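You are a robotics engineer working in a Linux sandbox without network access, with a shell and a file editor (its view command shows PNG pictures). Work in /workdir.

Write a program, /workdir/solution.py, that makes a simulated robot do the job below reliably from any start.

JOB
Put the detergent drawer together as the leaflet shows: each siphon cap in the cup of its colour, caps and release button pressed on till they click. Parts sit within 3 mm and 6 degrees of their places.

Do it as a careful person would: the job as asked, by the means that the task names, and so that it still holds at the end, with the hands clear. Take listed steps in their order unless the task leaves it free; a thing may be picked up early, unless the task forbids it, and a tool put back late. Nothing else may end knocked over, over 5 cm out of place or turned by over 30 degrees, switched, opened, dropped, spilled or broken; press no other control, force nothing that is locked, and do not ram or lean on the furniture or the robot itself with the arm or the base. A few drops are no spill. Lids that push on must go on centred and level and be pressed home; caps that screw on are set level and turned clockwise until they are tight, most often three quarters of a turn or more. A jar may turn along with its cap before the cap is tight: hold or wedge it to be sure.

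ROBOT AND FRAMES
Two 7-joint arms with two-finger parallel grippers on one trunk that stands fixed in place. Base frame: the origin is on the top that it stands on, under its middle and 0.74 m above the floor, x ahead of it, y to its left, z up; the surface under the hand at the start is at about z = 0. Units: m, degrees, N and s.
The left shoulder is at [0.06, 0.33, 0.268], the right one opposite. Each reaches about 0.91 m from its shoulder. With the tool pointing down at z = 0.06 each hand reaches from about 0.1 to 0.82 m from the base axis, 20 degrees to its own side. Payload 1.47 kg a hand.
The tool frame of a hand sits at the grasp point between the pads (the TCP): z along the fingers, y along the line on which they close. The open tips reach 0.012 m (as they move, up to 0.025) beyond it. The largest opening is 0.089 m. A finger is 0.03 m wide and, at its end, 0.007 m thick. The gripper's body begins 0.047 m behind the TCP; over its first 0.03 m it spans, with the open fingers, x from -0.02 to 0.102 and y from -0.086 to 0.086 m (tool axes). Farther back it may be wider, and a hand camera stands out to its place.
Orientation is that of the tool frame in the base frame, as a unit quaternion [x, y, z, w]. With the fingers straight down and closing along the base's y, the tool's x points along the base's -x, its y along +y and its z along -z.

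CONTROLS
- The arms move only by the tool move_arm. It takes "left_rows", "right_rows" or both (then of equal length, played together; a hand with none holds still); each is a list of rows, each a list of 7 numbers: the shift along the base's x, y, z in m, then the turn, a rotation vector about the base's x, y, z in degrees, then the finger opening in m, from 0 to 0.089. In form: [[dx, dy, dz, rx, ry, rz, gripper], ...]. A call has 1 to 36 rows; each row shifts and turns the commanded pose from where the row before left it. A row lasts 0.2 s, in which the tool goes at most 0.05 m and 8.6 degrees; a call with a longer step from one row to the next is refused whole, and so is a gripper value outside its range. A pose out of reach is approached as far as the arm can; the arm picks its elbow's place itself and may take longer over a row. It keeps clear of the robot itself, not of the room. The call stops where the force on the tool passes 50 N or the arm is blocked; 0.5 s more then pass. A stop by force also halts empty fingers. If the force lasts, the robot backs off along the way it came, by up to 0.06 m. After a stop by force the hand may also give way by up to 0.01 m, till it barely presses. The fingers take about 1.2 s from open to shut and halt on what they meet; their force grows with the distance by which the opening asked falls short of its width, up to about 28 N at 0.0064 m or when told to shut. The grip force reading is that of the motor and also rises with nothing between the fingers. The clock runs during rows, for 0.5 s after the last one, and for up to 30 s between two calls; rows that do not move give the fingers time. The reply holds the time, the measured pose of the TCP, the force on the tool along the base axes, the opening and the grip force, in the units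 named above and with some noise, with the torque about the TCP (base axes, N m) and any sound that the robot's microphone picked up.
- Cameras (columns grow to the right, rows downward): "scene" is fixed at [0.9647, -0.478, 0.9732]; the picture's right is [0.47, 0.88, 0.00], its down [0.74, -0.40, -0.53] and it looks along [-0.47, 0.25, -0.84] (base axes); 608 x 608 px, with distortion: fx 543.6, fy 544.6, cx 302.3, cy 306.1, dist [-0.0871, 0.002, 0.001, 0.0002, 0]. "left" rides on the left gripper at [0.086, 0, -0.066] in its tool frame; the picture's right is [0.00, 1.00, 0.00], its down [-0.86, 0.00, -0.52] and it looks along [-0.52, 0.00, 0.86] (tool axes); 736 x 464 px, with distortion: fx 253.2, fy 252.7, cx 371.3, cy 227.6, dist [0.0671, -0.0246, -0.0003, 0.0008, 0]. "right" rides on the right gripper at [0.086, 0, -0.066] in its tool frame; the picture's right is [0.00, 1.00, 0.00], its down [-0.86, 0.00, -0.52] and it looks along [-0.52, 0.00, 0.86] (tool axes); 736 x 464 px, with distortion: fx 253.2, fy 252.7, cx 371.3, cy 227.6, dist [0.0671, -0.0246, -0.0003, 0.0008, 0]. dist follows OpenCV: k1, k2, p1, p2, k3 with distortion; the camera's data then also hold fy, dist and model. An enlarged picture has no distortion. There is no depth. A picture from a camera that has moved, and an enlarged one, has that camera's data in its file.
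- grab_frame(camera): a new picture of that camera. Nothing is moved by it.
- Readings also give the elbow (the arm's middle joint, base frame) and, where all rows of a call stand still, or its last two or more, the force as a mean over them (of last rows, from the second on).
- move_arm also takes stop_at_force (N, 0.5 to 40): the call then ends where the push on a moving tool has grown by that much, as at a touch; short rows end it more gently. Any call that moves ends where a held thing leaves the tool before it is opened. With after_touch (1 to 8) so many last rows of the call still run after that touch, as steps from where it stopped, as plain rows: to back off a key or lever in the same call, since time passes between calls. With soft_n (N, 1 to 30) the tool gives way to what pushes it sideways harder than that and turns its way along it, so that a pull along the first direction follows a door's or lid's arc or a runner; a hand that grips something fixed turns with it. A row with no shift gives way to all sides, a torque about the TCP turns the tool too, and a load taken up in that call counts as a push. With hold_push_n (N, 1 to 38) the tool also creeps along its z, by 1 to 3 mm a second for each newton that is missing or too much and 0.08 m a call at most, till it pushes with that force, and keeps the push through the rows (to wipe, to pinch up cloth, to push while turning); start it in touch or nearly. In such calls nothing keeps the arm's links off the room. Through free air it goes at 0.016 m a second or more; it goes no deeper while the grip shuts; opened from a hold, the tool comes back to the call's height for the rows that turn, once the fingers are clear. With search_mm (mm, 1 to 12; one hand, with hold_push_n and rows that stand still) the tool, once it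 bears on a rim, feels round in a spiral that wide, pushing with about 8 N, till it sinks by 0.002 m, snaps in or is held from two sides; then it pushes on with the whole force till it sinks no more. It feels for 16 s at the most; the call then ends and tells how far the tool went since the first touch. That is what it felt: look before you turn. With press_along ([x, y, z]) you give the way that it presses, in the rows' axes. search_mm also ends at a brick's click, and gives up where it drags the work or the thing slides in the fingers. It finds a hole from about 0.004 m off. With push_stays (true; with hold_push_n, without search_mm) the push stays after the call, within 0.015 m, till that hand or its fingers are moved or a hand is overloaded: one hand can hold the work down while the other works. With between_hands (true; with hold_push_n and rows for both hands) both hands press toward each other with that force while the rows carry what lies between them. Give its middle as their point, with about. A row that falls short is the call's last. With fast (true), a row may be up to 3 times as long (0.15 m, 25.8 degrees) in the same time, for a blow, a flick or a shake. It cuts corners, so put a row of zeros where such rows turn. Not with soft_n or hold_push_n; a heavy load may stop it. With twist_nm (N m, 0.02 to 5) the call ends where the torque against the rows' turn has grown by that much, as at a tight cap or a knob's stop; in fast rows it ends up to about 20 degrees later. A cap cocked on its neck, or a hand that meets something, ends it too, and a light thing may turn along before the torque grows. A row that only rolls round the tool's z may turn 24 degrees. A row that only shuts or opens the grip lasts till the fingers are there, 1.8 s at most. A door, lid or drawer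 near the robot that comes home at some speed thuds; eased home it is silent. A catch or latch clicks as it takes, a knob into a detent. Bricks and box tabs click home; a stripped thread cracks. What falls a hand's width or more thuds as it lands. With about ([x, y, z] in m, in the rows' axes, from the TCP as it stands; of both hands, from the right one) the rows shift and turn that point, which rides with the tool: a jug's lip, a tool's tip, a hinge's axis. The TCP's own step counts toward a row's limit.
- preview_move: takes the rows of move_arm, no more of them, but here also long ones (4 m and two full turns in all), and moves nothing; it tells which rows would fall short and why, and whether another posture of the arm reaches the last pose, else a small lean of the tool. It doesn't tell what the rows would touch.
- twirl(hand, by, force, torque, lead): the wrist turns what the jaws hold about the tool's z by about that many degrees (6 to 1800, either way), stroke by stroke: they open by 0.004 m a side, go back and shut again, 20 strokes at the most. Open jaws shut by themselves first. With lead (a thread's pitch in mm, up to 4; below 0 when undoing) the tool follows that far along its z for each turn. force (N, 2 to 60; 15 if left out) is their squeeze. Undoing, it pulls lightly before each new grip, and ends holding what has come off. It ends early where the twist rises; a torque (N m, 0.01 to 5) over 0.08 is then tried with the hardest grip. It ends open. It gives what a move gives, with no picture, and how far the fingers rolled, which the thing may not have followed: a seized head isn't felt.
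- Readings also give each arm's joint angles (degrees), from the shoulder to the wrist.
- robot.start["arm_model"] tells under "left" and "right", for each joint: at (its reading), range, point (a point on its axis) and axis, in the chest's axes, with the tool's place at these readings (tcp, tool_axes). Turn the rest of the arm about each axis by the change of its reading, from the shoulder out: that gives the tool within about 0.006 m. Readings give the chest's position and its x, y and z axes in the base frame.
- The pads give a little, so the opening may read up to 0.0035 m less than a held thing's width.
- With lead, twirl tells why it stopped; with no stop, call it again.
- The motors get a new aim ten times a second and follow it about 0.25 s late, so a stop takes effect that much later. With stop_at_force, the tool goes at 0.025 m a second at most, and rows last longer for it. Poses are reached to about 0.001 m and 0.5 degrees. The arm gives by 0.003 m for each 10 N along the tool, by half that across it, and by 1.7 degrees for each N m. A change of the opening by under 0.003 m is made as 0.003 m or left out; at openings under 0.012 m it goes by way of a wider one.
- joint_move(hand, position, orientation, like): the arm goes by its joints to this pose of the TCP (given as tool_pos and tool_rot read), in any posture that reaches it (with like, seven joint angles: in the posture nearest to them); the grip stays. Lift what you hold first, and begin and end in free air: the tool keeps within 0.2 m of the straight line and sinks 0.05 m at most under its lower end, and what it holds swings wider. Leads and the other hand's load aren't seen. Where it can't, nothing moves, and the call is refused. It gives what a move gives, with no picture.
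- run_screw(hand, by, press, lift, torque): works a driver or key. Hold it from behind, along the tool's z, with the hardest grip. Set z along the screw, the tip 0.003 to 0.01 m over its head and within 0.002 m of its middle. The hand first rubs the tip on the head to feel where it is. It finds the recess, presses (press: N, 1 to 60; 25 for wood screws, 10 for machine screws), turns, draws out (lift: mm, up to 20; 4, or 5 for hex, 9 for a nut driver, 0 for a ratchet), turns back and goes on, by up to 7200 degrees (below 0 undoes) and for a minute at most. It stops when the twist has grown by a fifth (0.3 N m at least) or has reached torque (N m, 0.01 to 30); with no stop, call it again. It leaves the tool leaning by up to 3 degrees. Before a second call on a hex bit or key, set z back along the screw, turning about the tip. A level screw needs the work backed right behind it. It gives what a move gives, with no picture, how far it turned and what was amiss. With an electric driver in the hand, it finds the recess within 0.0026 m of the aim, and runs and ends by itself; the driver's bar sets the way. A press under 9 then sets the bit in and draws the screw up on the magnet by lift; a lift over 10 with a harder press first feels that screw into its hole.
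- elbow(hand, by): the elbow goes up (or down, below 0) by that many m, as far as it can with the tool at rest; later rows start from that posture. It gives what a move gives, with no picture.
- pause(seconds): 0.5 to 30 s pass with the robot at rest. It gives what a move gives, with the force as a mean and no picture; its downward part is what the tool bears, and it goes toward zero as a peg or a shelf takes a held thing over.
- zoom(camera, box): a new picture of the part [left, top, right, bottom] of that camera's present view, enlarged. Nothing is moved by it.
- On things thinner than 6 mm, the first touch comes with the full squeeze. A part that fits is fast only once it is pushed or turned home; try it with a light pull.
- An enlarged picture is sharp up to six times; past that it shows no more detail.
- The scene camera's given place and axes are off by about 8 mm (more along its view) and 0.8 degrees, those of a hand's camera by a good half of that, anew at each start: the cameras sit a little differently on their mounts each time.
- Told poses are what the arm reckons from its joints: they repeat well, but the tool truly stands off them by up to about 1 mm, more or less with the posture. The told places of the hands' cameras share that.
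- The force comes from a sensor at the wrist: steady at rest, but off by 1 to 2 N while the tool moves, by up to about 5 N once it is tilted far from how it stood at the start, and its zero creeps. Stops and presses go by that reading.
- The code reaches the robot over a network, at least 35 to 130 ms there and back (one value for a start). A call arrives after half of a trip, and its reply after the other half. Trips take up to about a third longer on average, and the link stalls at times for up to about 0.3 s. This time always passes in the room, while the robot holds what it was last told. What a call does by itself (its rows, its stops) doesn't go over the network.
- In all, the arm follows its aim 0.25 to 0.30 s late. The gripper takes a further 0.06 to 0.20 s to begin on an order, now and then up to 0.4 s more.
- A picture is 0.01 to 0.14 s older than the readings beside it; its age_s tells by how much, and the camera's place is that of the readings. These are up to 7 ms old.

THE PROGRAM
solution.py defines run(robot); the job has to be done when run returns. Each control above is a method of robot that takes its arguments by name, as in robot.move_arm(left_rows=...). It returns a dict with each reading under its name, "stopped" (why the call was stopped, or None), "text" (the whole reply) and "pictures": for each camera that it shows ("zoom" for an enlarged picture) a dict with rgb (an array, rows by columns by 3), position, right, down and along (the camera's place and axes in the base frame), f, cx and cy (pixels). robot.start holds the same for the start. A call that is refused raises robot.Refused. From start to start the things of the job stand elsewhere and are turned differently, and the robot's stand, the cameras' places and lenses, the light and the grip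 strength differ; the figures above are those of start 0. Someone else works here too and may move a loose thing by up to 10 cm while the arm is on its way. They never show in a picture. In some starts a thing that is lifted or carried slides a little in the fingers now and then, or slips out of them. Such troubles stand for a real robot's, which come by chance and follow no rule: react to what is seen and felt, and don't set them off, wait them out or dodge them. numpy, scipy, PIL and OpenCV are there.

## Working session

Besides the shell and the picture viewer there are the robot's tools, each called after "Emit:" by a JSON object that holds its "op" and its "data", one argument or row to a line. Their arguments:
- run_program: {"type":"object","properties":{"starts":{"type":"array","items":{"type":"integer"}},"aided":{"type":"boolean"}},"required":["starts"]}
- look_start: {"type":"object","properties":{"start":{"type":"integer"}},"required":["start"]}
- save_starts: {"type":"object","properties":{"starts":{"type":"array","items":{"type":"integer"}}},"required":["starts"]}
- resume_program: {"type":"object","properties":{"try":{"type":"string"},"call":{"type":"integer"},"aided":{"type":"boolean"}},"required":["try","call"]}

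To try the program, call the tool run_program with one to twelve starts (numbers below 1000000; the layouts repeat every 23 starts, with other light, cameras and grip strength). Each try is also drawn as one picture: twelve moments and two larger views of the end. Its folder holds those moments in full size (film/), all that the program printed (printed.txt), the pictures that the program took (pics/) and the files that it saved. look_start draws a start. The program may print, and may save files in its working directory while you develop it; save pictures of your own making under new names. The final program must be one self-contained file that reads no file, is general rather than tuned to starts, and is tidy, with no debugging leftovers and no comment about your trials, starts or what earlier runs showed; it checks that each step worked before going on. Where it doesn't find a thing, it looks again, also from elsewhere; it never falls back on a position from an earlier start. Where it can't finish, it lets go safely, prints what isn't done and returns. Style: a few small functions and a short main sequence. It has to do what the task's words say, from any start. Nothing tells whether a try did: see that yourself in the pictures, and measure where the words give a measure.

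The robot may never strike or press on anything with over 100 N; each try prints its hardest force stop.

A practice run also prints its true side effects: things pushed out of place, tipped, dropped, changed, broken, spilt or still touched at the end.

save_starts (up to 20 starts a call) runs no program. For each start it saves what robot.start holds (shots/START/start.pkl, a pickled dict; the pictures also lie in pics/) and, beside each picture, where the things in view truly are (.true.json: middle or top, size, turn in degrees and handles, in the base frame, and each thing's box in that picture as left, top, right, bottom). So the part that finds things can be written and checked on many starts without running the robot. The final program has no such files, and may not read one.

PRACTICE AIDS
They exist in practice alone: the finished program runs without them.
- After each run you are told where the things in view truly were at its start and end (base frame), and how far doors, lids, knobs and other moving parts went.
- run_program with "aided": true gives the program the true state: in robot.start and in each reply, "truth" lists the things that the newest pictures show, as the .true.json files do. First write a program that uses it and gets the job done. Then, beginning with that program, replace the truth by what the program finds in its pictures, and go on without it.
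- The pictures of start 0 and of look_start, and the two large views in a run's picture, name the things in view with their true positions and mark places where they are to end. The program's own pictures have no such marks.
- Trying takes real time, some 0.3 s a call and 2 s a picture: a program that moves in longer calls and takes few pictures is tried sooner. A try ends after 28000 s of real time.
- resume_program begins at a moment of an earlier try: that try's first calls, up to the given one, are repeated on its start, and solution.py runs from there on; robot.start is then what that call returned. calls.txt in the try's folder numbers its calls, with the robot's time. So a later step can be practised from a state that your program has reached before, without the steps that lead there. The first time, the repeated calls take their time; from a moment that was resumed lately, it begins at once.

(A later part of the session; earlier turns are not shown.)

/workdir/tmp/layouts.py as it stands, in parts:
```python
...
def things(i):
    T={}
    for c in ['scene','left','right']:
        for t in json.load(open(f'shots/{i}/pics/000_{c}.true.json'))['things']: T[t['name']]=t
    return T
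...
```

View /workdir/tmp/layouts.png

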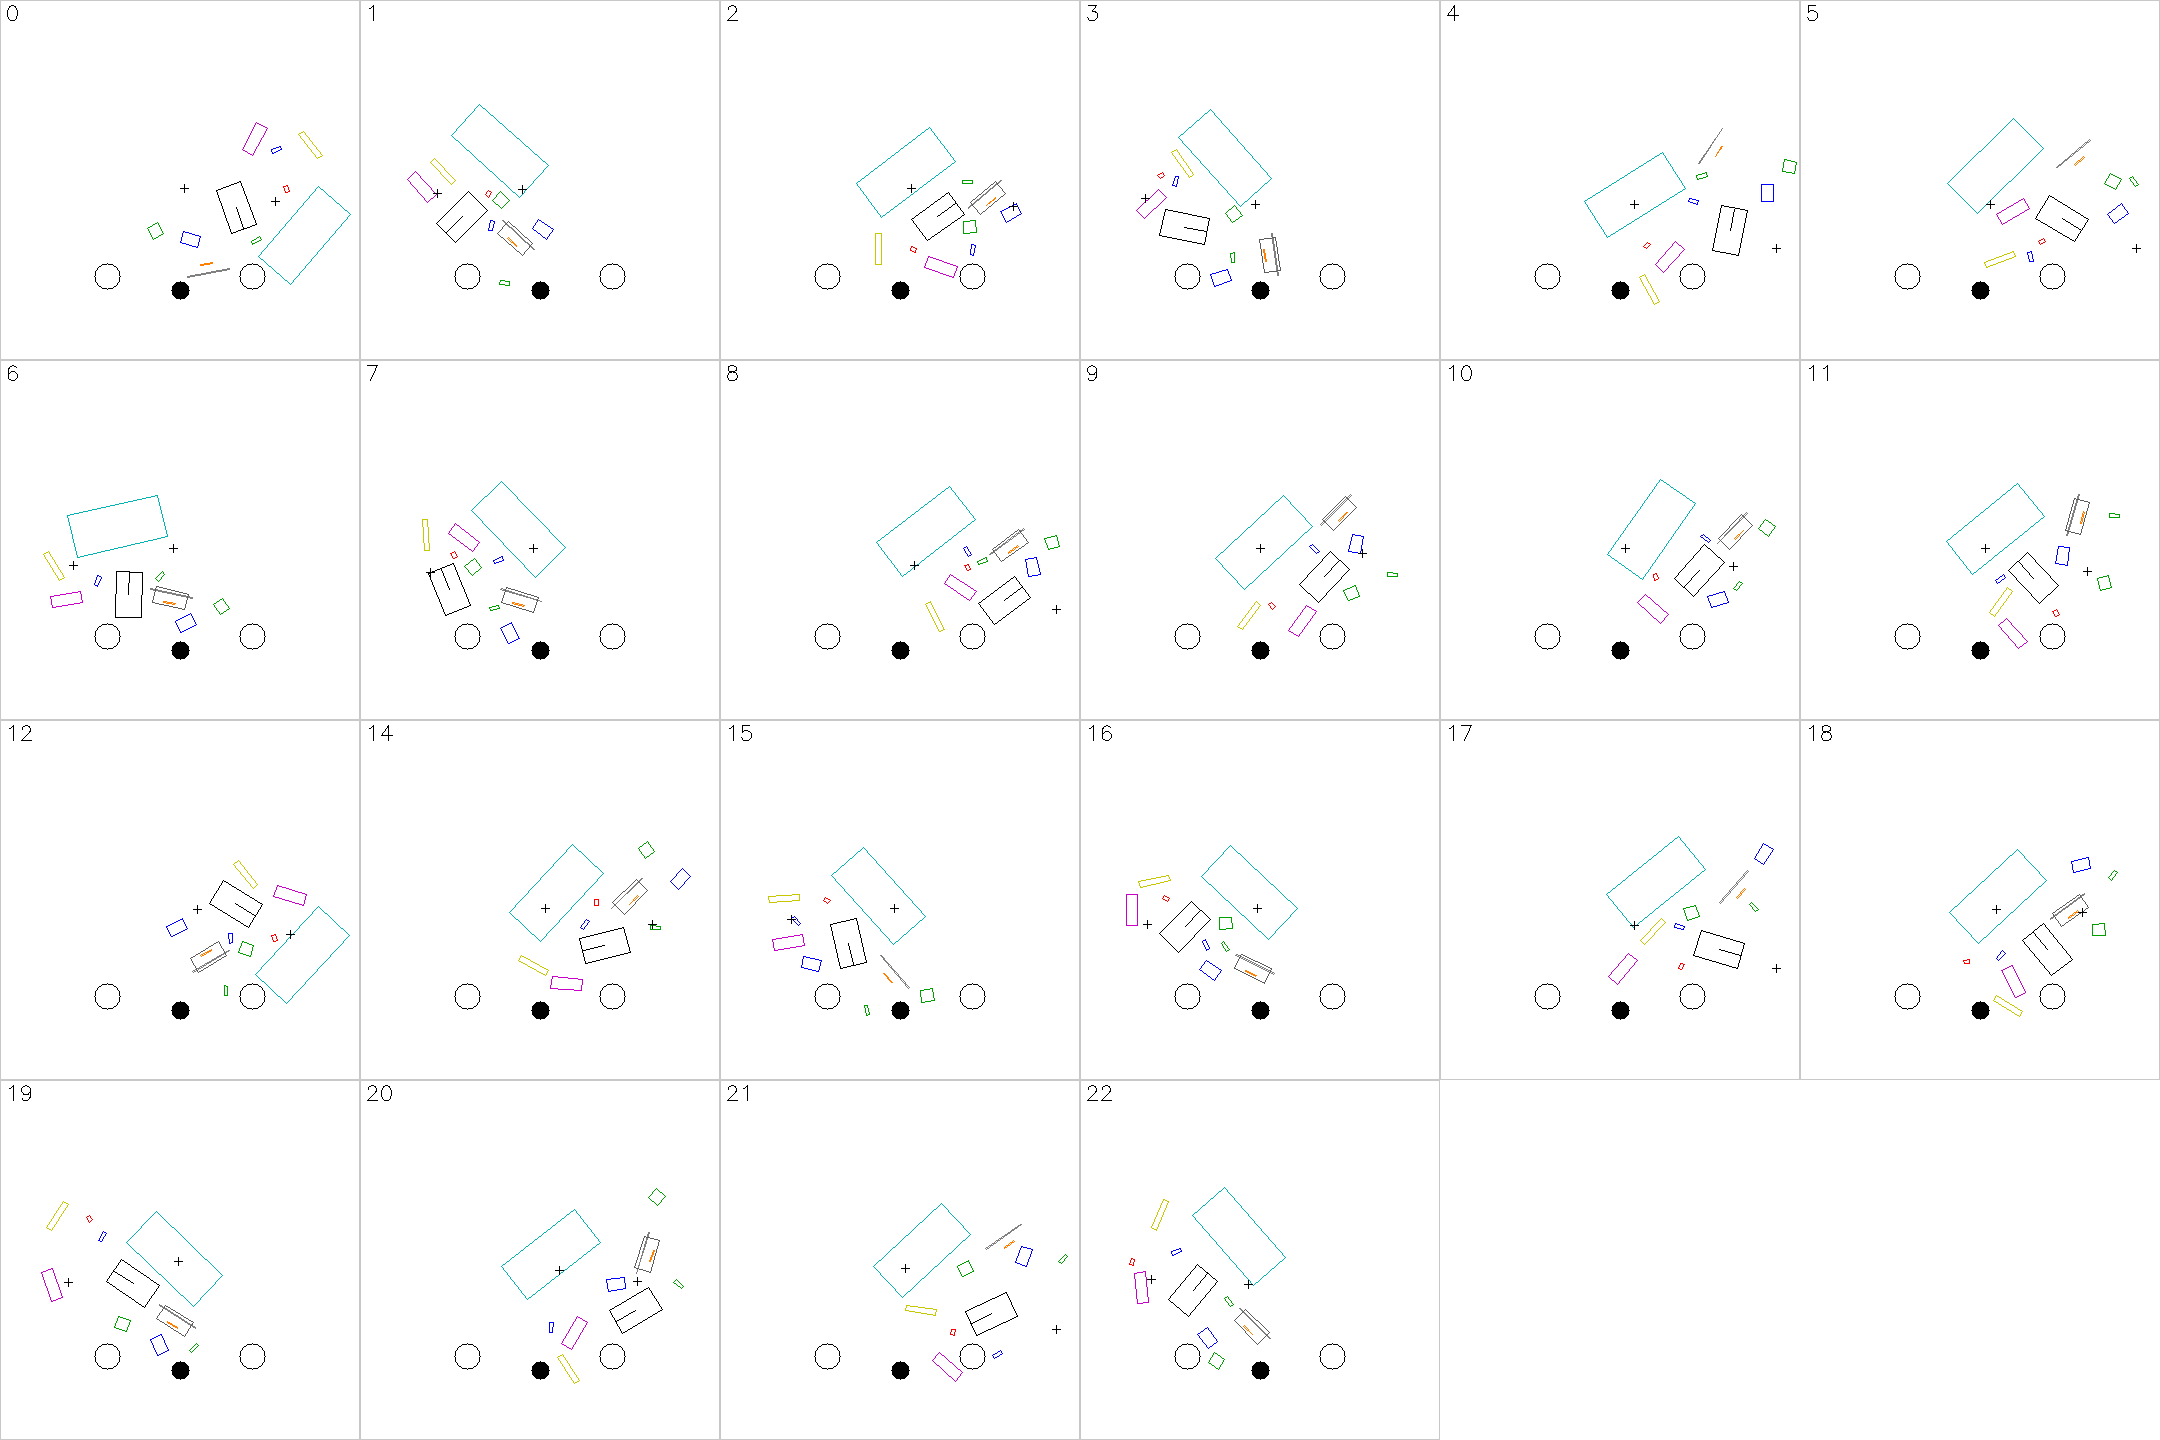

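```bash
cd /workdir; python3 - <<'E'
import sys; sys.path.insert(0,'tmp')
from layouts import things
for i in (0,1,9):
    for n,t in things(i).items(): print(i,n,t['centre'],t['yaw'],t.get('handles'),[k for k in t if k not in('name','centre','size','yaw','tilt','foot_top_z','box')])
E
cat > solution.py <<'E'
import numpy as np, os, sys, time, pickle
def run(robot):
    print(os.getcwd(), os.listdir('.'), sys.version, os.cpu_count())
    print([m for m in dir(robot) if not m.startswith('_')])
    try: print(os.listdir('/workdir'))
    except Exception as e: print(e)
    print(robot.start.get('truth'))
    r=robot.zoom(camera='scene', box=[240,180,440,380])
    print(r['text']); print({k:(v if k!='rgb' else v.shape) for k,v in r['pictures']['zoom'].items()})
    r=robot.zoom(camera='scene', box=[260,200,360,300])
    r=robot.zoom(camera='scene', box=[340,200,440,300])
    r=robot.zoom(camera='scene', box=[240,260,340,360])
    r=robot.zoom(camera='scene', box=[330,260,430,360])
    r=robot.move_arm(right_rows=[[0,0,0.02,0,0,0,0.089]]*3)
    print(r['text']); print(r.keys()); print(r['pictures'].keys())
    r=robot.preview_move(right_rows=[[0.6,0,0.02,0,0,0,0.089],[-0.8,0.1,-0.2,0,0,90,0.089]])
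    print(r)
    r=robot.grab_frame(camera='right')
    print(r['text']); print(r.keys()); print(r['pictures'].keys())
    r=robot.zoom(camera='right', box=[260,100,460,200])
    print(r['text']); print({k:(v if k!='rgb' else v.shape) for k,v in r['pictures']['zoom'].items()})
    r=robot.zoom(camera='right', box=[0,0,736,464])
    print(r['text']); print({k:(v if k!='rgb' else v.shape) for k,v in r['pictures']['zoom'].items()})
    r=robot.pause(seconds=0.5)
    print(r['text']); print(r.keys())
E
```

```text
0 detergent drawer [0.374, -0.256, 0.023] -160.0 None []
0 drawer divider [0.076, -0.129, 0.036] 101.0 None []
0 liquid flap [0.119, -0.121, 0.035] -169.0 None []
0 softener cup [0.229, -0.048, 0.016] -107.0 None []
0 bleach cup [0.269, 0.113, 0.016] -151.0 None []
0 cup cover [0.686, -0.34, 0.009] 152.0 None []
0 drawer front [0.659, -0.594, 0.029] 128.0 None []
0 blue siphon cap [0.637, -0.44, 0.008] 111.0 None []
0 green siphon cap [0.226, -0.346, 0.008] -61.0 None []
0 release button [0.459, -0.484, 0.009] -163.0 None []
0 leaflet [0.249, -0.566, 0.133] 139.0 None []
1 detergent drawer [0.332, 0.354, 0.023] 135.0 None []
1 drawer divider [0.25, 0.097, 0.036] -133.0 None []
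1 liquid flap [0.218, 0.127, 0.035] -43.0 None []
1 softener cup [0.276, -0.012, 0.016] 54.0 None []
1 bleach cup [0.407, 0.178, 0.016] -135.0 None []
1 cup cover [0.467, 0.538, 0.009] 42.0 None []
1 drawer front [0.539, 0.44, 0.029] -46.0 None []
1 blue siphon cap [0.292, 0.221, 0.008] 167.0 None []
1 green siphon cap [0.032, 0.16, 0.008] 82.0 None []
1 release button [0.438, 0.234, 0.009] -33.0 None []
1 leaflet [0.633, 0.183, 0.133] -132.0 None []
1 slotted block [0.234, 0.112, 0.01] -133.0 None []
9 detergent drawer [0.332, -0.294, 0.023] -43.0 None []
9 drawer divider [0.637, -0.346, 0.036] -45.0 None []
9 liquid flap [0.606, -0.377, 0.035] 45.0 None []
9 softener cup [0.481, -0.438, 0.016] -12.0 None []
9 bleach cup [0.258, -0.417, 0.016] -69.0 None []
9 cup cover [0.132, -0.193, 0.009] -35.0 None []
9 drawer front [0.155, 0.048, 0.029] 53.0 None []
9 blue siphon cap [0.459, -0.247, 0.008] -135.0 None []
9 green siphon cap [0.342, -0.603, 0.008] 89.0 None []
9 release button [0.201, -0.055, 0.009] 42.0 None []
9 leaflet [0.489, -0.019, 0.133] -47.0 None []
9 slotted block [0.621, -0.361, 0.01] -45.0 None []
```

Emit:
{"op": "run_program", "data": {
  "starts": [9],
  "aided": true
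}}

```text
start 9: the program ran to its end; ended at 3 s after 11 calls; force stops 0; side effects: none; picture: runs/003_start9/film.png
truly, at the start (base frame, m): detergent drawer middle [0.332, -0.294, 0.023], turned -43.0 degrees; drawer divider middle [0.637, -0.346, 0.036], turned -45.0 degrees; liquid flap middle [0.606, -0.377, 0.035], turned 45.0 degrees; softener cup middle [0.481, -0.438, 0.016], turned -12.0 degrees; bleach cup middle [0.258, -0.417, 0.016], turned -69.0 degrees; cup cover middle [0.132, -0.193, 0.009], turned -35.0 degrees; drawer front middle [0.155, 0.048, 0.029], turned 53.0 degrees; blue siphon cap middle [0.459, -0.247, 0.008], turned -135.0 degrees; green siphon cap middle [0.342, -0.603, 0.008], turned 89.0 degrees; release button middle [0.201, -0.055, 0.009], turned 42.0 degrees; leaflet middle [0.489, -0.019, 0.133], turned -47.0 degrees; slotted block middle [0.621, -0.361, 0.01], turned -45.0 degrees
truly, at the end (base frame, m): detergent drawer middle [0.332, -0.294, 0.023], turned -43.0 degrees; drawer divider middle [0.637, -0.346, 0.036], turned -45.0 degrees; liquid flap middle [0.606, -0.377, 0.035], turned 45.0 degrees; softener cup middle [0.481, -0.438, 0.016], turned -12.0 degrees; bleach cup middle [0.258, -0.417, 0.016], turned -69.0 degrees; cup cover middle [0.132, -0.193, 0.009], turned -35.0 degrees; drawer front middle [0.155, 0.048, 0.029], turned 53.0 degrees; blue siphon cap middle [0.459, -0.247, 0.008], turned -135.0 degrees; green siphon cap middle [0.342, -0.603, 0.008], turned 89.0 degrees; release button middle [0.201, -0.055, 0.009], turned 42.0 degrees; leaflet middle [0.489, -0.019, 0.133], turned -47.0 degrees; slotted block middle [0.621, -0.361, 0.01], turned -45.0 degrees
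0.603, 0.008], 'size': [0.016, 0.016, 0.044], 'yaw': 89.0, 'tilt': 90, 'foot_top_z': [0.0, 0.016]}, {'name': 'release button', 'centre': [0.201, -0.055, 0.009], 'size': [0.018, 0.018, 0.026], 'yaw': 42.0, 'tilt': 90, 'foot_top_z': [0.0, 0.018]}, {'name': 'leaflet', 'centre': [0.489, -0.019, 0.133], 'size': [0.42, 0.193, 0.265], 'yaw': -47.0, 'tilt': 0, 'foot_top_z': [0.0, 0.265]}, {'name': 'slotted block', 'centre': [0.621, -0.361, 0.01], 'size': [0.15, 0.072, 0.02], 'yaw': -45.0, 'tilt': 0, 'foot_top_z': [0.0, 0.02]}], 'pictures': {}}
taken
dict_keys(['stopped', 'text', 'taken', 'truth', 'pictures'])
dict_keys(['right'])
3.72 times; it has an f, cx and cy of its own
{'position': array([ 0.3552, -0.4659,  0.3924]), 'right': array([ 1.3e-03,  1.0e+00, -1.0e-04]), 'down': array([ 0.8566, -0.001 ,  0.516 ]), 'along': array([ 5.160e-01, -8.000e-04, -8.566e-01]), 'f': 941.5, 'cx': 409.3, 'cy': 515.0, 'age_s': 0.034, 'rgb': (461, 736, 3)}
0.93 times; it has an f, cx and cy of its own
{'position': array([ 0.3553, -0.4659,  0.3924]), 'right': array([ 1.3e-03,  1.0e+00, -1.0e-04]), 'down': array([ 0.8567, -0.001 ,  0.5159]), 'along': array([ 5.159e-01, -7.000e-04, -8.567e-01]), 'f': 236.3, 'cx': 380.5, 'cy': 221.8, 'age_s': 0.027, 'rgb': (461, 736, 3)}
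clock: 2.8
left_tool_pos: [0.4628, -0.0038, 0.2523]
left_tool_rot: [0.0, 1.0, 0.0, 0.0]
left_wrist_force: [0.0, 0.0, 0.0]
left_mean force: [0.0, -0.06, -0.01]
left_wrist_torque: [0.0, 0.0, -0.01]
left_gripper_width: 0.0889
left_grip_force: 0.1
left_joint angles: [25.1, 9.7, 15.8, 101.4, -2.8, 69.2, -138.3]
left_elbow: [0.144, 0.275, 0.5479]
right_tool_pos: [0.4399, -0.4652, 0.3263]
right_tool_rot: [0.0, 1.0, 0.0, -0.001]
right_wrist_force: [0.2, 0.1, 0.1]
right_mean force: [0.14, 0.08, 0.02]
right_wrist_torque: [-0.02, 0.02, 0.0]
right_gripper_width: 0.0889
right_grip_force: 0.1
right_joint angles: [-67.6, -20.3, 40.2, 115.7, 13.1, 80.3, 148.6]
right_elbow: [0.0671, -0.258, 0.5572]
chest position: [0.0001, -0.0, 0.2678]
chest axes: [[1.0, 0.0, 0.0], [0.0, 1.0, 0.0], [0.0, 0.0, 1.0]]
dict_keys(['stopped', 'text', 'clock', 'left_tool_pos', 'left_tool_rot', 'left_wrist_force', 'left_mean force', 'left_wrist_torque', 'left_gripper_width', 'left_grip_force', 'left_joint angles', 'left_elbow', 'right_tool_pos', 'right_tool_rot', 'right_wrist_force', 'right_mean force', 'right_wrist_torque', 'right_gripper_width', 'right_grip_force', 'right_joint angles', 'right_elbow', 'chest position', 'chest axes', 'truth', 'pictures'])
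```

```bash
cd /workdir; ls -R runs | head -60; cut -c1-700 runs/003_start9/printed.txt | head -60; cat runs/003_start9/calls.txt
```

```text
runs:
003_start9

runs/003_start9:
calls.txt
film
film.png
pics
printed.txt
solution.py

runs/003_start9/film:
00_0s.png
01_0s.png
02_0s.png
03_0s.png
04_0s.png
05_0s.png
06_3s.png
07_3s.png
08_3s.png
09_3s.png
10_3s.png
11_3s.png

runs/003_start9/pics:
000_left.json
000_left.png
000_right.json
000_right.png
000_scene.json
000_scene.png
001_zoom.json
001_zoom.png
002_zoom.json
002_zoom.png
003_zoom.json
003_zoom.png
004_zoom.json
004_zoom.png
005_zoom.json
005_zoom.png
008_right.json
008_right.png
009_zoom.json
009_zoom.png
010_zoom.json
010_zoom.png
/workdir/runs/003_start9 ['.link', 'solution.py', 'printed.txt', 'pics'] 3.13.15 (main, Aug  5 2026, 12:25:43) [GCC 15.3.0] 2
['Refused', 'start']
['shots', 'solution.py', 'tmp', 'pics', 'start0', 'runs']
[{'name': 'detergent drawer', 'centre': [0.332, -0.294, 0.023], 'size': [0.207, 0.12, 0.046], 'yaw': -43.0, 'tilt': 0, 'foot_top_z': [0.0, 0.046]}, {'name': 'drawer divider', 'centre': [0.637, -0.346, 0.036], 'size': [0.193, 0.004, 0.056], 'yaw': -45.0, 'tilt': 0, 'foot_top_z': [0.008, 0.064]}, {'name': 'liquid flap', 'centre': [0.606, -0.377, 0.035], 'size': [0.004, 0.054, 0.054], 'yaw': 45.0, 'tilt': 0, 'foot_top_z': [0.008, 0.062]}, {'name': 'softener cup', 'centre': [0.481, -0.438, 0.016], 'size': [0.08, 0.053, 0.032], 'yaw': -12.0, 'tilt': 0, 'foot_top_z': [0.0, 0.032]}, {'name': 'bleach cup', 'centre': [0.258, -0.417, 0.016], 'size': [0.056, 0.053, 0.032], 'yaw': -69.0, 'tilt': 0, 'foo
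3.02 times; it has an f, cx and cy of its own
{'position': array([ 0.2311, -1.52  ,  0.4747]), 'right': array([ 0.9932, -0.1162,  0.    ]), 'down': array([-0.0325, -0.278 , -0.96  ]), 'along': array([ 0.1115,  0.9535, -0.2799]), 'f': 2231.2, 'cx': 189.0, 'cy': 383.5, 'age_s': 0.031, 'rgb': (608, 608, 3)}
clock: 1.5
left_tool_pos: [0.4628, -0.0038, 0.2523]
left_tool_rot: [0.0, 1.0, 0.0, 0.0]
left_wrist_force: [0.0, 0.0, -0.1]
left_wrist_torque: [-0.01, 0.0, -0.01]
left_gripper_width: 0.0889
left_grip_force: 0.1
left_joint angles: [25.1, 9.7, 15.8, 101.4, -2.8, 69.2, -138.3]
left_elbow: [0.144, 0.275, 0.5479]
right_tool_pos: [0.4398, -0.4654, 0.3266]
right_tool_rot: [0.0, 1.0, -0.001, 0.0]
right_wrist_force: [0.0, 0.1, 0.0]
right_wrist_torque: [-0.02, 0.01, 0.0]
right_gripper_width: 0.0889
right_grip_force: 0.0
right_joint angles: [-67.6, -20.3, 40.2, 115.8, 13.1, 80.3, 148.5]
right_elbow: [0.0671, -0.258, 0.5572]
right joints allow a turn about the tool's z of: [70.0, -330.0]
chest position: [0.0001, -0.0, 0.2678]
chest axes: [[1.0, 0.0, 0.0], [0.0, 1.0, 0.0], [0.0, 0.0, 1.0]]
dict_keys(['stopped', 'text', 'clock', 'left_tool_pos', 'left_tool_rot', 'left_wrist_force', 'left_wrist_torque', 'left_gripper_width', 'left_grip_force', 'left_joint angles', 'left_elbow', 'right_tool_pos', 'right_tool_rot', 'right_wrist_force', 'right_wrist_torque', 'right_gripper_width', 'right_grip_force', 'right_joint angles', 'right_elbow', "right joints allow a turn about the tool's z of", 'chest position', 'chest axes', 'truth', 'pictures'])
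dict_keys([])
{'stopped': None, 'text': 'right hand would fall short: row 1, 2 (row 1: the arm is stretched; short by 0.351 m and 0.0 degrees; another posture of the arm reaches the last pose)', 'right hand would fall short': 'row 1, 2 (row 1: the arm is stretched; short by 0.351 m and 0.0 degrees; another posture of the arm reaches the last pose)', 'truth': [{'name': 'detergent drawer', 'centre': [0.332, -0.294, 0.023], 'size': [0.207, 0.12, 0.046], 'yaw': -43.0, 'tilt': 0, 'foot_top_z': [0.0, 0.046]}, {'name': 'drawer divider', 'centre': [0.637, -0.346, 0.036], 'size': [0.193, 0.004, 0.056], 'yaw': -45.0, 'tilt': 0, 'foot_top_z': [0.008, 0.064]}, {'name': 'liquid flap', 'centre': [0.606, -0.377, 0.035],
taken
dict_keys(['stopped', 'text', 'taken', 'truth', 'pictures'])
dict_keys(['right'])
3.72 times; it has an f, cx and cy of its own
{'position': array([ 0.3552, -0.4659,  0.3924]), 'right': array([ 1.3e-03,  1.0e+00, -1.0e-04]), 'down': array([ 0.8566, -0.001 ,  0.516 ]), 'along': array([ 5.160e-01, -8.000e-04, -8.566e-01]), 'f': 941.5, 'cx': 409.3, 'cy': 515.0, 'age_s': 0.034, 'rgb': (461, 736, 3)}
0.93 times; it has an f, cx and cy of its own
{'position': array([ 0.3553, -0.4659,  0.3924]), 'right': array([ 1.3e-03,  1.0e+00, -1.0e-04]), 'down': array([ 0.8567, -0.001 ,  0.5159]), 'along': array([ 5.159e-01, -7.000e-04, -8.567e-01]), 'f': 236.3, 'cx': 380.5, 'cy': 221.8, 'age_s': 0.027, 'rgb': (461, 736, 3)}
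clock: 2.8
left_tool_pos: [0.4628, -0.0038, 0.2523]
left_tool_rot: [0.0, 1.0, 0.0, 0.0]
left_wrist_force: [0.0, 0.0, 0.0]
left_mean force: [0.0, -0.06, -0.01]
left_wrist_torque: [0.0, 0.0, -0.01]
left_gripper_width: 0.0889
left_grip_force: 0.1
left_joint angles: [25.1, 9.7, 15.8, 101.4, -2.8, 69.2, -138.3]
left_elbow: [0.144, 0.275, 0.5479]
right_tool_pos: [0.4399, -0.4652, 0.3263]
right_tool_rot: [0.0, 1.0, 0.0, -0.001]
right_wrist_force: [0.2, 0.1, 0.1]
right_mean force: [0.14, 0.08, 0.02]
right_wrist_torque: [-0.02, 0.02, 0.0]
right_gripper_width: 0.0889
right_grip_force: 0.1
right_joint angles: [-67.6, -20.3, 40.2, 115.7, 13.1, 80.3, 148.6]
right_elbow: [0.0671, -0.258, 0.5572]
chest position: [0.0001, -0.0, 0.2678]
chest axes: [[1.0, 0.0, 0.0], [0.0, 1.0, 0.0], [0.0, 0.0, 1.0]]
dict_keys(['stopped', 'text', 'clock', 'left_tool_pos', 'left_tool_rot', 'left_wrist_force', 'left_mean force', 'left_wrist_torque', 'left_gripper_width', 'left_grip_force', 'left_joint angles', 'left_elbow', 'right_tool_pos', 'right_tool_rot', 'right_wrist_force', 'right_mean force', 'right_wrist_torque', 'right_gripper_width', 'right_grip_force', 'right_joint angles', 'right_elbow', 'chest position', 'chest axes', 'truth', 'pictures'])
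1 0.1 s zoom
2 0.1 s zoom
3 0.2 s zoom
4 0.3 s zoom
5 0.3 s zoom
6 1.5 s move_arm
7 1.6 s preview_move
8 1.6 s grab_frame
9 1.7 s zoom
10 1.7 s zoom
11 2.8 s pause
```

View /workdir/runs/003_start9/pics/001_zoom.png

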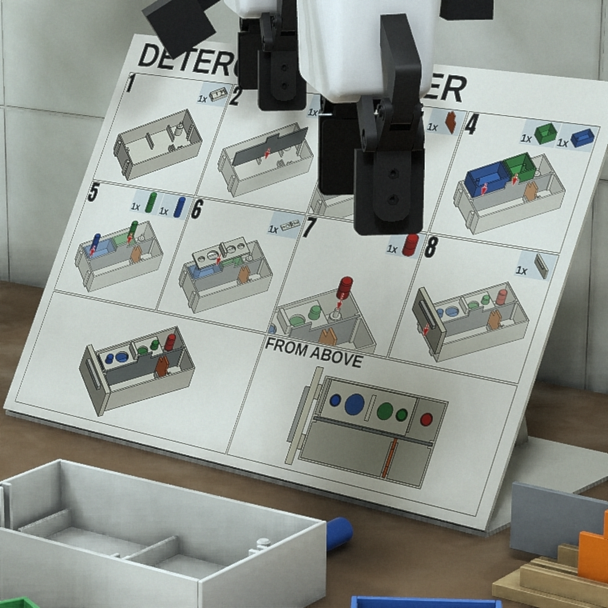

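View /workdir/runs/003_start9/pics/009_zoom.png

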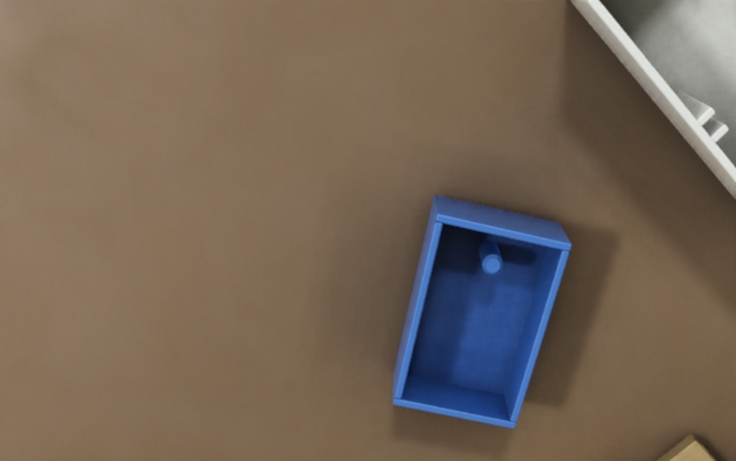

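```bash
cd /workdir; cat > dev.py <<'E'
"""Development helpers (not part of the final program)."""
import numpy as np, pickle, cv2
from scipy.spatial.transform import Rotation as Rot
CAMP=np.array([0.086,0,-0.066])
def Rz(a): return Rot.from_euler('z',a,degrees=True).as_matrix()
def Ry(a): return Rot.from_euler('y',a,degrees=True).as_matrix()
def Rx(a): return Rot.from_euler('x',a,degrees=True).as_matrix()
DOWN=np.diag([-1.,1,-1])
class Arm:
    def __init__(s,robot,hand):
        s.r=robot;s.h=hand;s.upd(robot.start);s.g=0.089
        c=robot.start['pictures'].get(hand)
        if c is not None:
            s.cp=s.R.T@(c['position']-s.p); s.cR=s.R.T@np.array([c['right'],c['down'],c['along']]).T; s.cam=c
    def upd(s,r):
        s.last=r;s.p=np.array(r[s.h+'_tool_pos']);s.R=Rot.from_quat(r[s.h+'_tool_rot']).as_matrix();s.q=np.array(r[s.h+'_joint angles']);return r
    def go(s,p,R=None,g=None,step=0.045,**kw):
        if g is not None: s.g=g
        R=s.R if R is None else R
        d=np.array(p)-s.p; rv=np.degrees(Rot.from_matrix(R@s.R.T).as_rotvec())
        n=int(max(1,np.ceil(np.linalg.norm(d)/step),np.ceil(np.linalg.norm(rv)/8)))
        rows=[[*(d/n),*(rv/n),s.g]]*n
        while rows:
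            r=s.upd(s.r.move_arm(**{s.h+'_rows':[list(map(float,x)) for x in rows[:36]]},**kw)); rows=rows[36:]
            if r['stopped']: print('stopped',r['stopped']); break
        return r
    def jgo(s,p,R,like=None):
        kw={} if like is None else {'like':list(map(float,like))}
        return s.upd(s.r.joint_move(hand=s.h,position=list(map(float,p)),orientation=list(map(float,Rot.from_matrix(R).as_quat())),**kw))
    def view_pose(s,target,dist,yaw,pitch):
        """camera looks at target; pitch = angle of view axis from nadir, yaw = heading of the view"""
        R=Rz(yaw)@Ry(-(pitch-31.1))@DOWN
        ax=R@s.cR[:,2]
        return np.array(target)-ax*dist-R@s.cp,R
    def zoom(s,target,rad):
        c=s.cam; pc=(s.R@s.cR).T@(np.array(target)-s.p-s.R@s.cp)
        uv=cv2.projectPoints(pc[None],np.zeros(3),np.zeros(3),np.array([[c['f'],0,c['cx']],[0,c['fy'],c['cy']],[0,0,1]]),c['dist'])[0].ravel()
        h=max(39,rad/np.linalg.norm(pc)*c['f']); w=h*736/464
        box=[max(0,uv[0]-w),max(0,uv[1]-h),min(736,uv[0]+w),min(464,uv[1]+h)]
        r=s.r.zoom(camera=s.h,box=[float(b) for b in box]); pic=r['pictures']['zoom']; pic['tool_p']=s.p.copy(); pic['tool_R']=s.R.copy()
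        return pic
E
cat > solution.py <<'E'
import sys; sys.path.insert(0,'/workdir')
from dev import *
def run(robot):
    T={t['name']:t for t in robot.start['truth']}
    A=Arm(robot,'right'); L=Arm(robot,'left'); pics=[]
    L.go([0.45,0.0,0.4]); L.go([0.3,0.5,0.4])
    A.go(A.p+[0,0,0.05])
    lf=T['leaflet']; R=Rz(lf['yaw']); c=np.array(lf['centre'])
    n=R@[0,-0.85,0.52]
    tgt=c+R@[0,-0.01,0]
    A.go(*A.view_pose(tgt,0.36,lf['yaw']+90,50))
    print(A.p,A.q)
    up=R@[0,0.52,0.85]
    def shot(name,t,rad):
        p=A.zoom(t,rad); p['name']=name; pics.append(p)
    shot('leaf',tgt,0.17)
    for v in(0.05,-0.03,-0.11):
        for u in(-0.11,0.11): shot('leaf',tgt+R@[u,0,0]+up*v,0.065)
    A.go(A.p+[0,0,0.05])
    d=T['detergent drawer']; c=np.array(d['centre']); R=Rz(d['yaw'])
    for yaw,pitch in((47,0),(47,25),(-43,25),(-43,45),(-90,30),(-133,30)):
        A.go(*A.view_pose(c,0.26,yaw,pitch)); print(yaw,pitch,A.p,A.q)
        shot('drawer',c,0.08 if yaw in(47,-133) else 0.11)
        shot('drawer',c+R@[0.06,0,0],0.055);shot('drawer',c+R@[-0.06,0,0],0.055)
    pickle.dump(pics,open('pics.pkl','wb'))
E
```

```text
(no output)
```

Emit:
{"op": "run_program", "data": {
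  "starts": [9],
  "aided": true
}}

```text
start 9: the program ran to its end; ended at 19 s after 36 calls; force stops 1, the hardest at 50 N; side effects: none; picture: runs/004_start9/film.png
truly, at the start (base frame, m): detergent drawer middle [0.332, -0.294, 0.023], turned -43.0 degrees; drawer divider middle [0.637, -0.346, 0.036], turned -45.0 degrees; liquid flap middle [0.606, -0.377, 0.035], turned 45.0 degrees; softener cup middle [0.481, -0.438, 0.016], turned -12.0 degrees; bleach cup middle [0.258, -0.417, 0.016], turned -69.0 degrees; cup cover middle [0.132, -0.193, 0.009], turned -35.0 degrees; drawer front middle [0.155, 0.048, 0.029], turned 53.0 degrees; blue siphon cap middle [0.459, -0.247, 0.008], turned -135.0 degrees; green siphon cap middle [0.342, -0.603, 0.008], turned 89.0 degrees; release button middle [0.201, -0.055, 0.009], turned 42.0 degrees; leaflet middle [0.489, -0.019, 0.133], turned -47.0 degrees; slotted block middle [0.621, -0.361, 0.01], turned -45.0 degrees
truly, at the end (base frame, m): detergent drawer middle [0.332, -0.294, 0.023], turned -43.0 degrees; drawer divider middle [0.637, -0.346, 0.036], turned -45.0 degrees; liquid flap middle [0.606, -0.377, 0.035], turned 45.0 degrees; softener cup middle [0.481, -0.438, 0.016], turned -12.0 degrees; bleach cup middle [0.258, -0.417, 0.016], turned -69.0 degrees; cup cover middle [0.132, -0.193, 0.009], turned -35.0 degrees; drawer front middle [0.155, 0.048, 0.029], turned 53.0 degrees; blue siphon cap middle [0.459, -0.247, 0.008], turned -135.0 degrees; green siphon cap middle [0.342, -0.603, 0.008], turned 89.0 degrees; release button middle [0.201, -0.055, 0.009], turned 42.0 degrees; leaflet middle [0.489, -0.019, 0.133], turned -47.0 degrees; slotted block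 middle [0.621, -0.361, 0.01], turned -45.0 degrees
stopped stopped in row 12 (left hand): the force on the tool passed its limit at 50 N (the readings are from after the stop); the commanded pose is now the measured one
[ 0.3535 -0.1447  0.3301] [-30.3 -57.8  36.8 137.7  45.   81.2 129.8]
47 0 [ 0.3576 -0.2633  0.1832] [-61.8 -29.6  77.  130.2   9.2  83.5 136.1]
47 25 [ 0.3083 -0.3177  0.1842] [-36.3 -50.4  37.8 156.4  24.5  72.3 113.8]
-43 25 [ 0.3094 -0.2768  0.1842] [-59.1 -69.   52.8 151.8  47.5  93.3 175.4]
-43 45 [ 0.3092 -0.2769  0.1842] [-59.1 -68.9  52.7 151.8  47.4  93.2 175.4]
-90 30 [ 0.3092 -0.2769  0.1842] [-59.1 -68.9  52.7 151.8  47.4  93.2 175.4]
-133 30 [ 0.3092 -0.2769  0.1842] [-59.1 -68.9  52.7 151.8  47.4  93.2 175.4]
```

View /workdir/runs/004_start9/film.png

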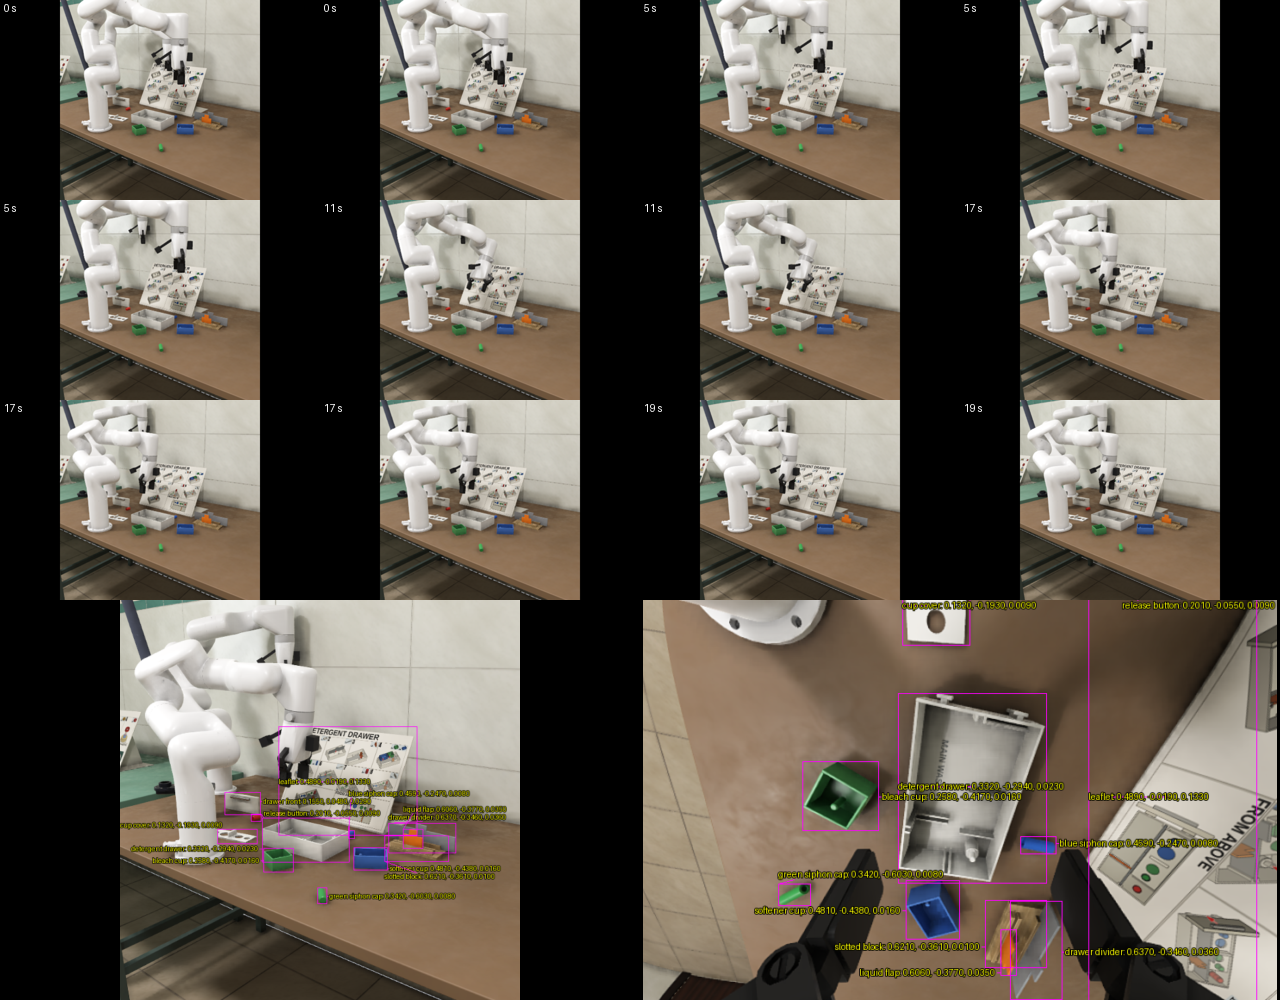

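```bash
cd /workdir; cat > tmp/mont.py <<'E'
import sys,pickle,numpy as np
from PIL import Image,ImageDraw
def mont(ims,out,cols=2,scale=1,labels=None):
    ims=[Image.fromarray(i) if isinstance(i,np.ndarray) else i for i in ims]
    w=int(max(i.width for i in ims)*scale);h=int(max(i.height for i in ims)*scale)
    M=Image.new('RGB',(w*cols,h*((len(ims)+cols-1)//cols)))
    for k,i in enumerate(ims):
        i=i.resize((int(i.width*scale),int(i.height*scale)),Image.LANCZOS) if scale!=1 else i.copy()
        if labels is not None: ImageDraw.Draw(i).text((4,4),str(labels[k]),fill=(255,255,0))
        M.paste(i,(w*(k%cols),h*(k//cols)))
    M.save(out)
if __name__=='__main__':
    P=pickle.load(open(sys.argv[1],'rb')); idx=eval(sys.argv[2])
    mont([P[i]['rgb'] for i in idx],'tmp/v.png',int(sys.argv[3]) if len(sys.argv)>3 else 2,float(sys.argv[4]) if len(sys.argv)>4 else 1,list(idx))
E
python3 tmp/mont.py runs/004_start9/pics.pkl "range(1,7)"; cat runs/004_start9/calls.txt | head -8
```

```text
1 1.6 s move_arm
2 4.4 s move_arm
3 5.4 s move_arm
4 7.8 s move_arm
5 7.8 s zoom
6 7.9 s zoom
7 7.9 s zoom
8 8.0 s zoom
```

View /workdir/tmp/v.png

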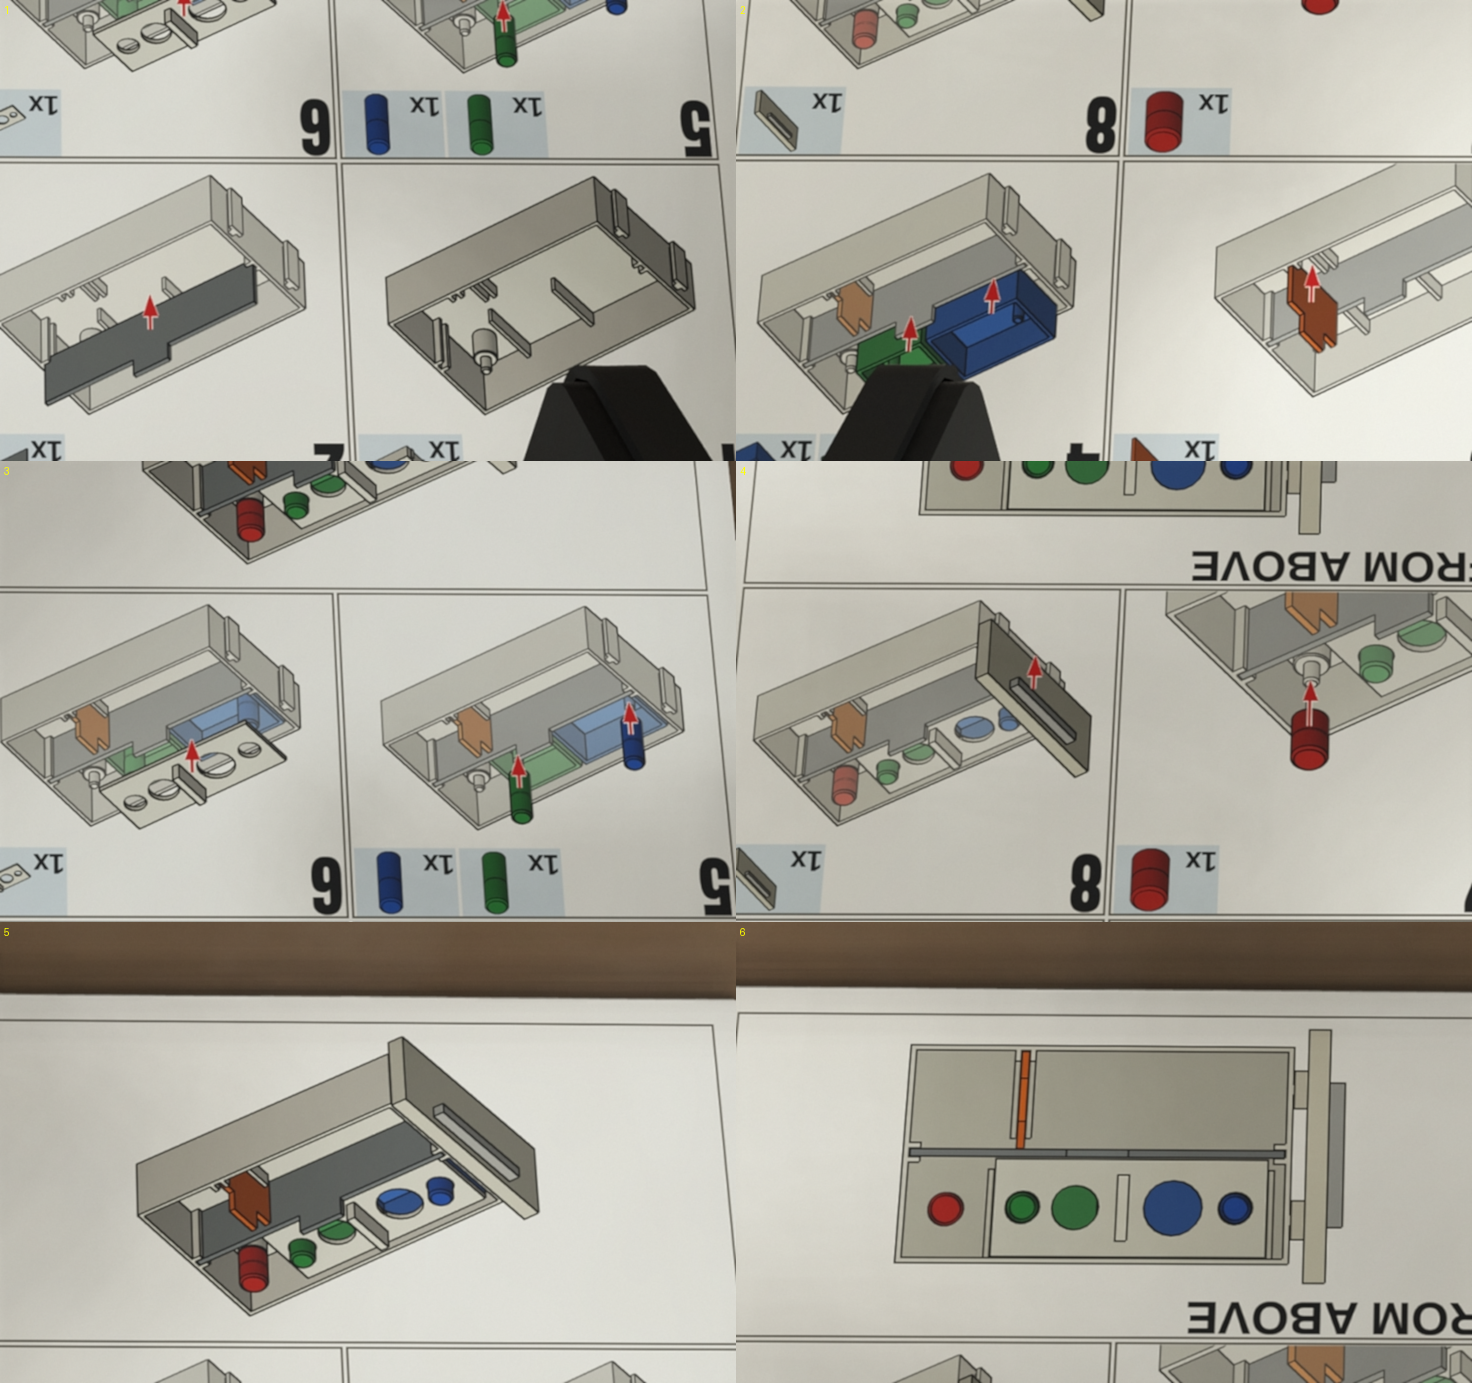

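```bash
cd /workdir; python3 tmp/mont.py runs/004_start9/pics.pkl "[7,8,9,11,14,15]"
```

```text
(no output)
```

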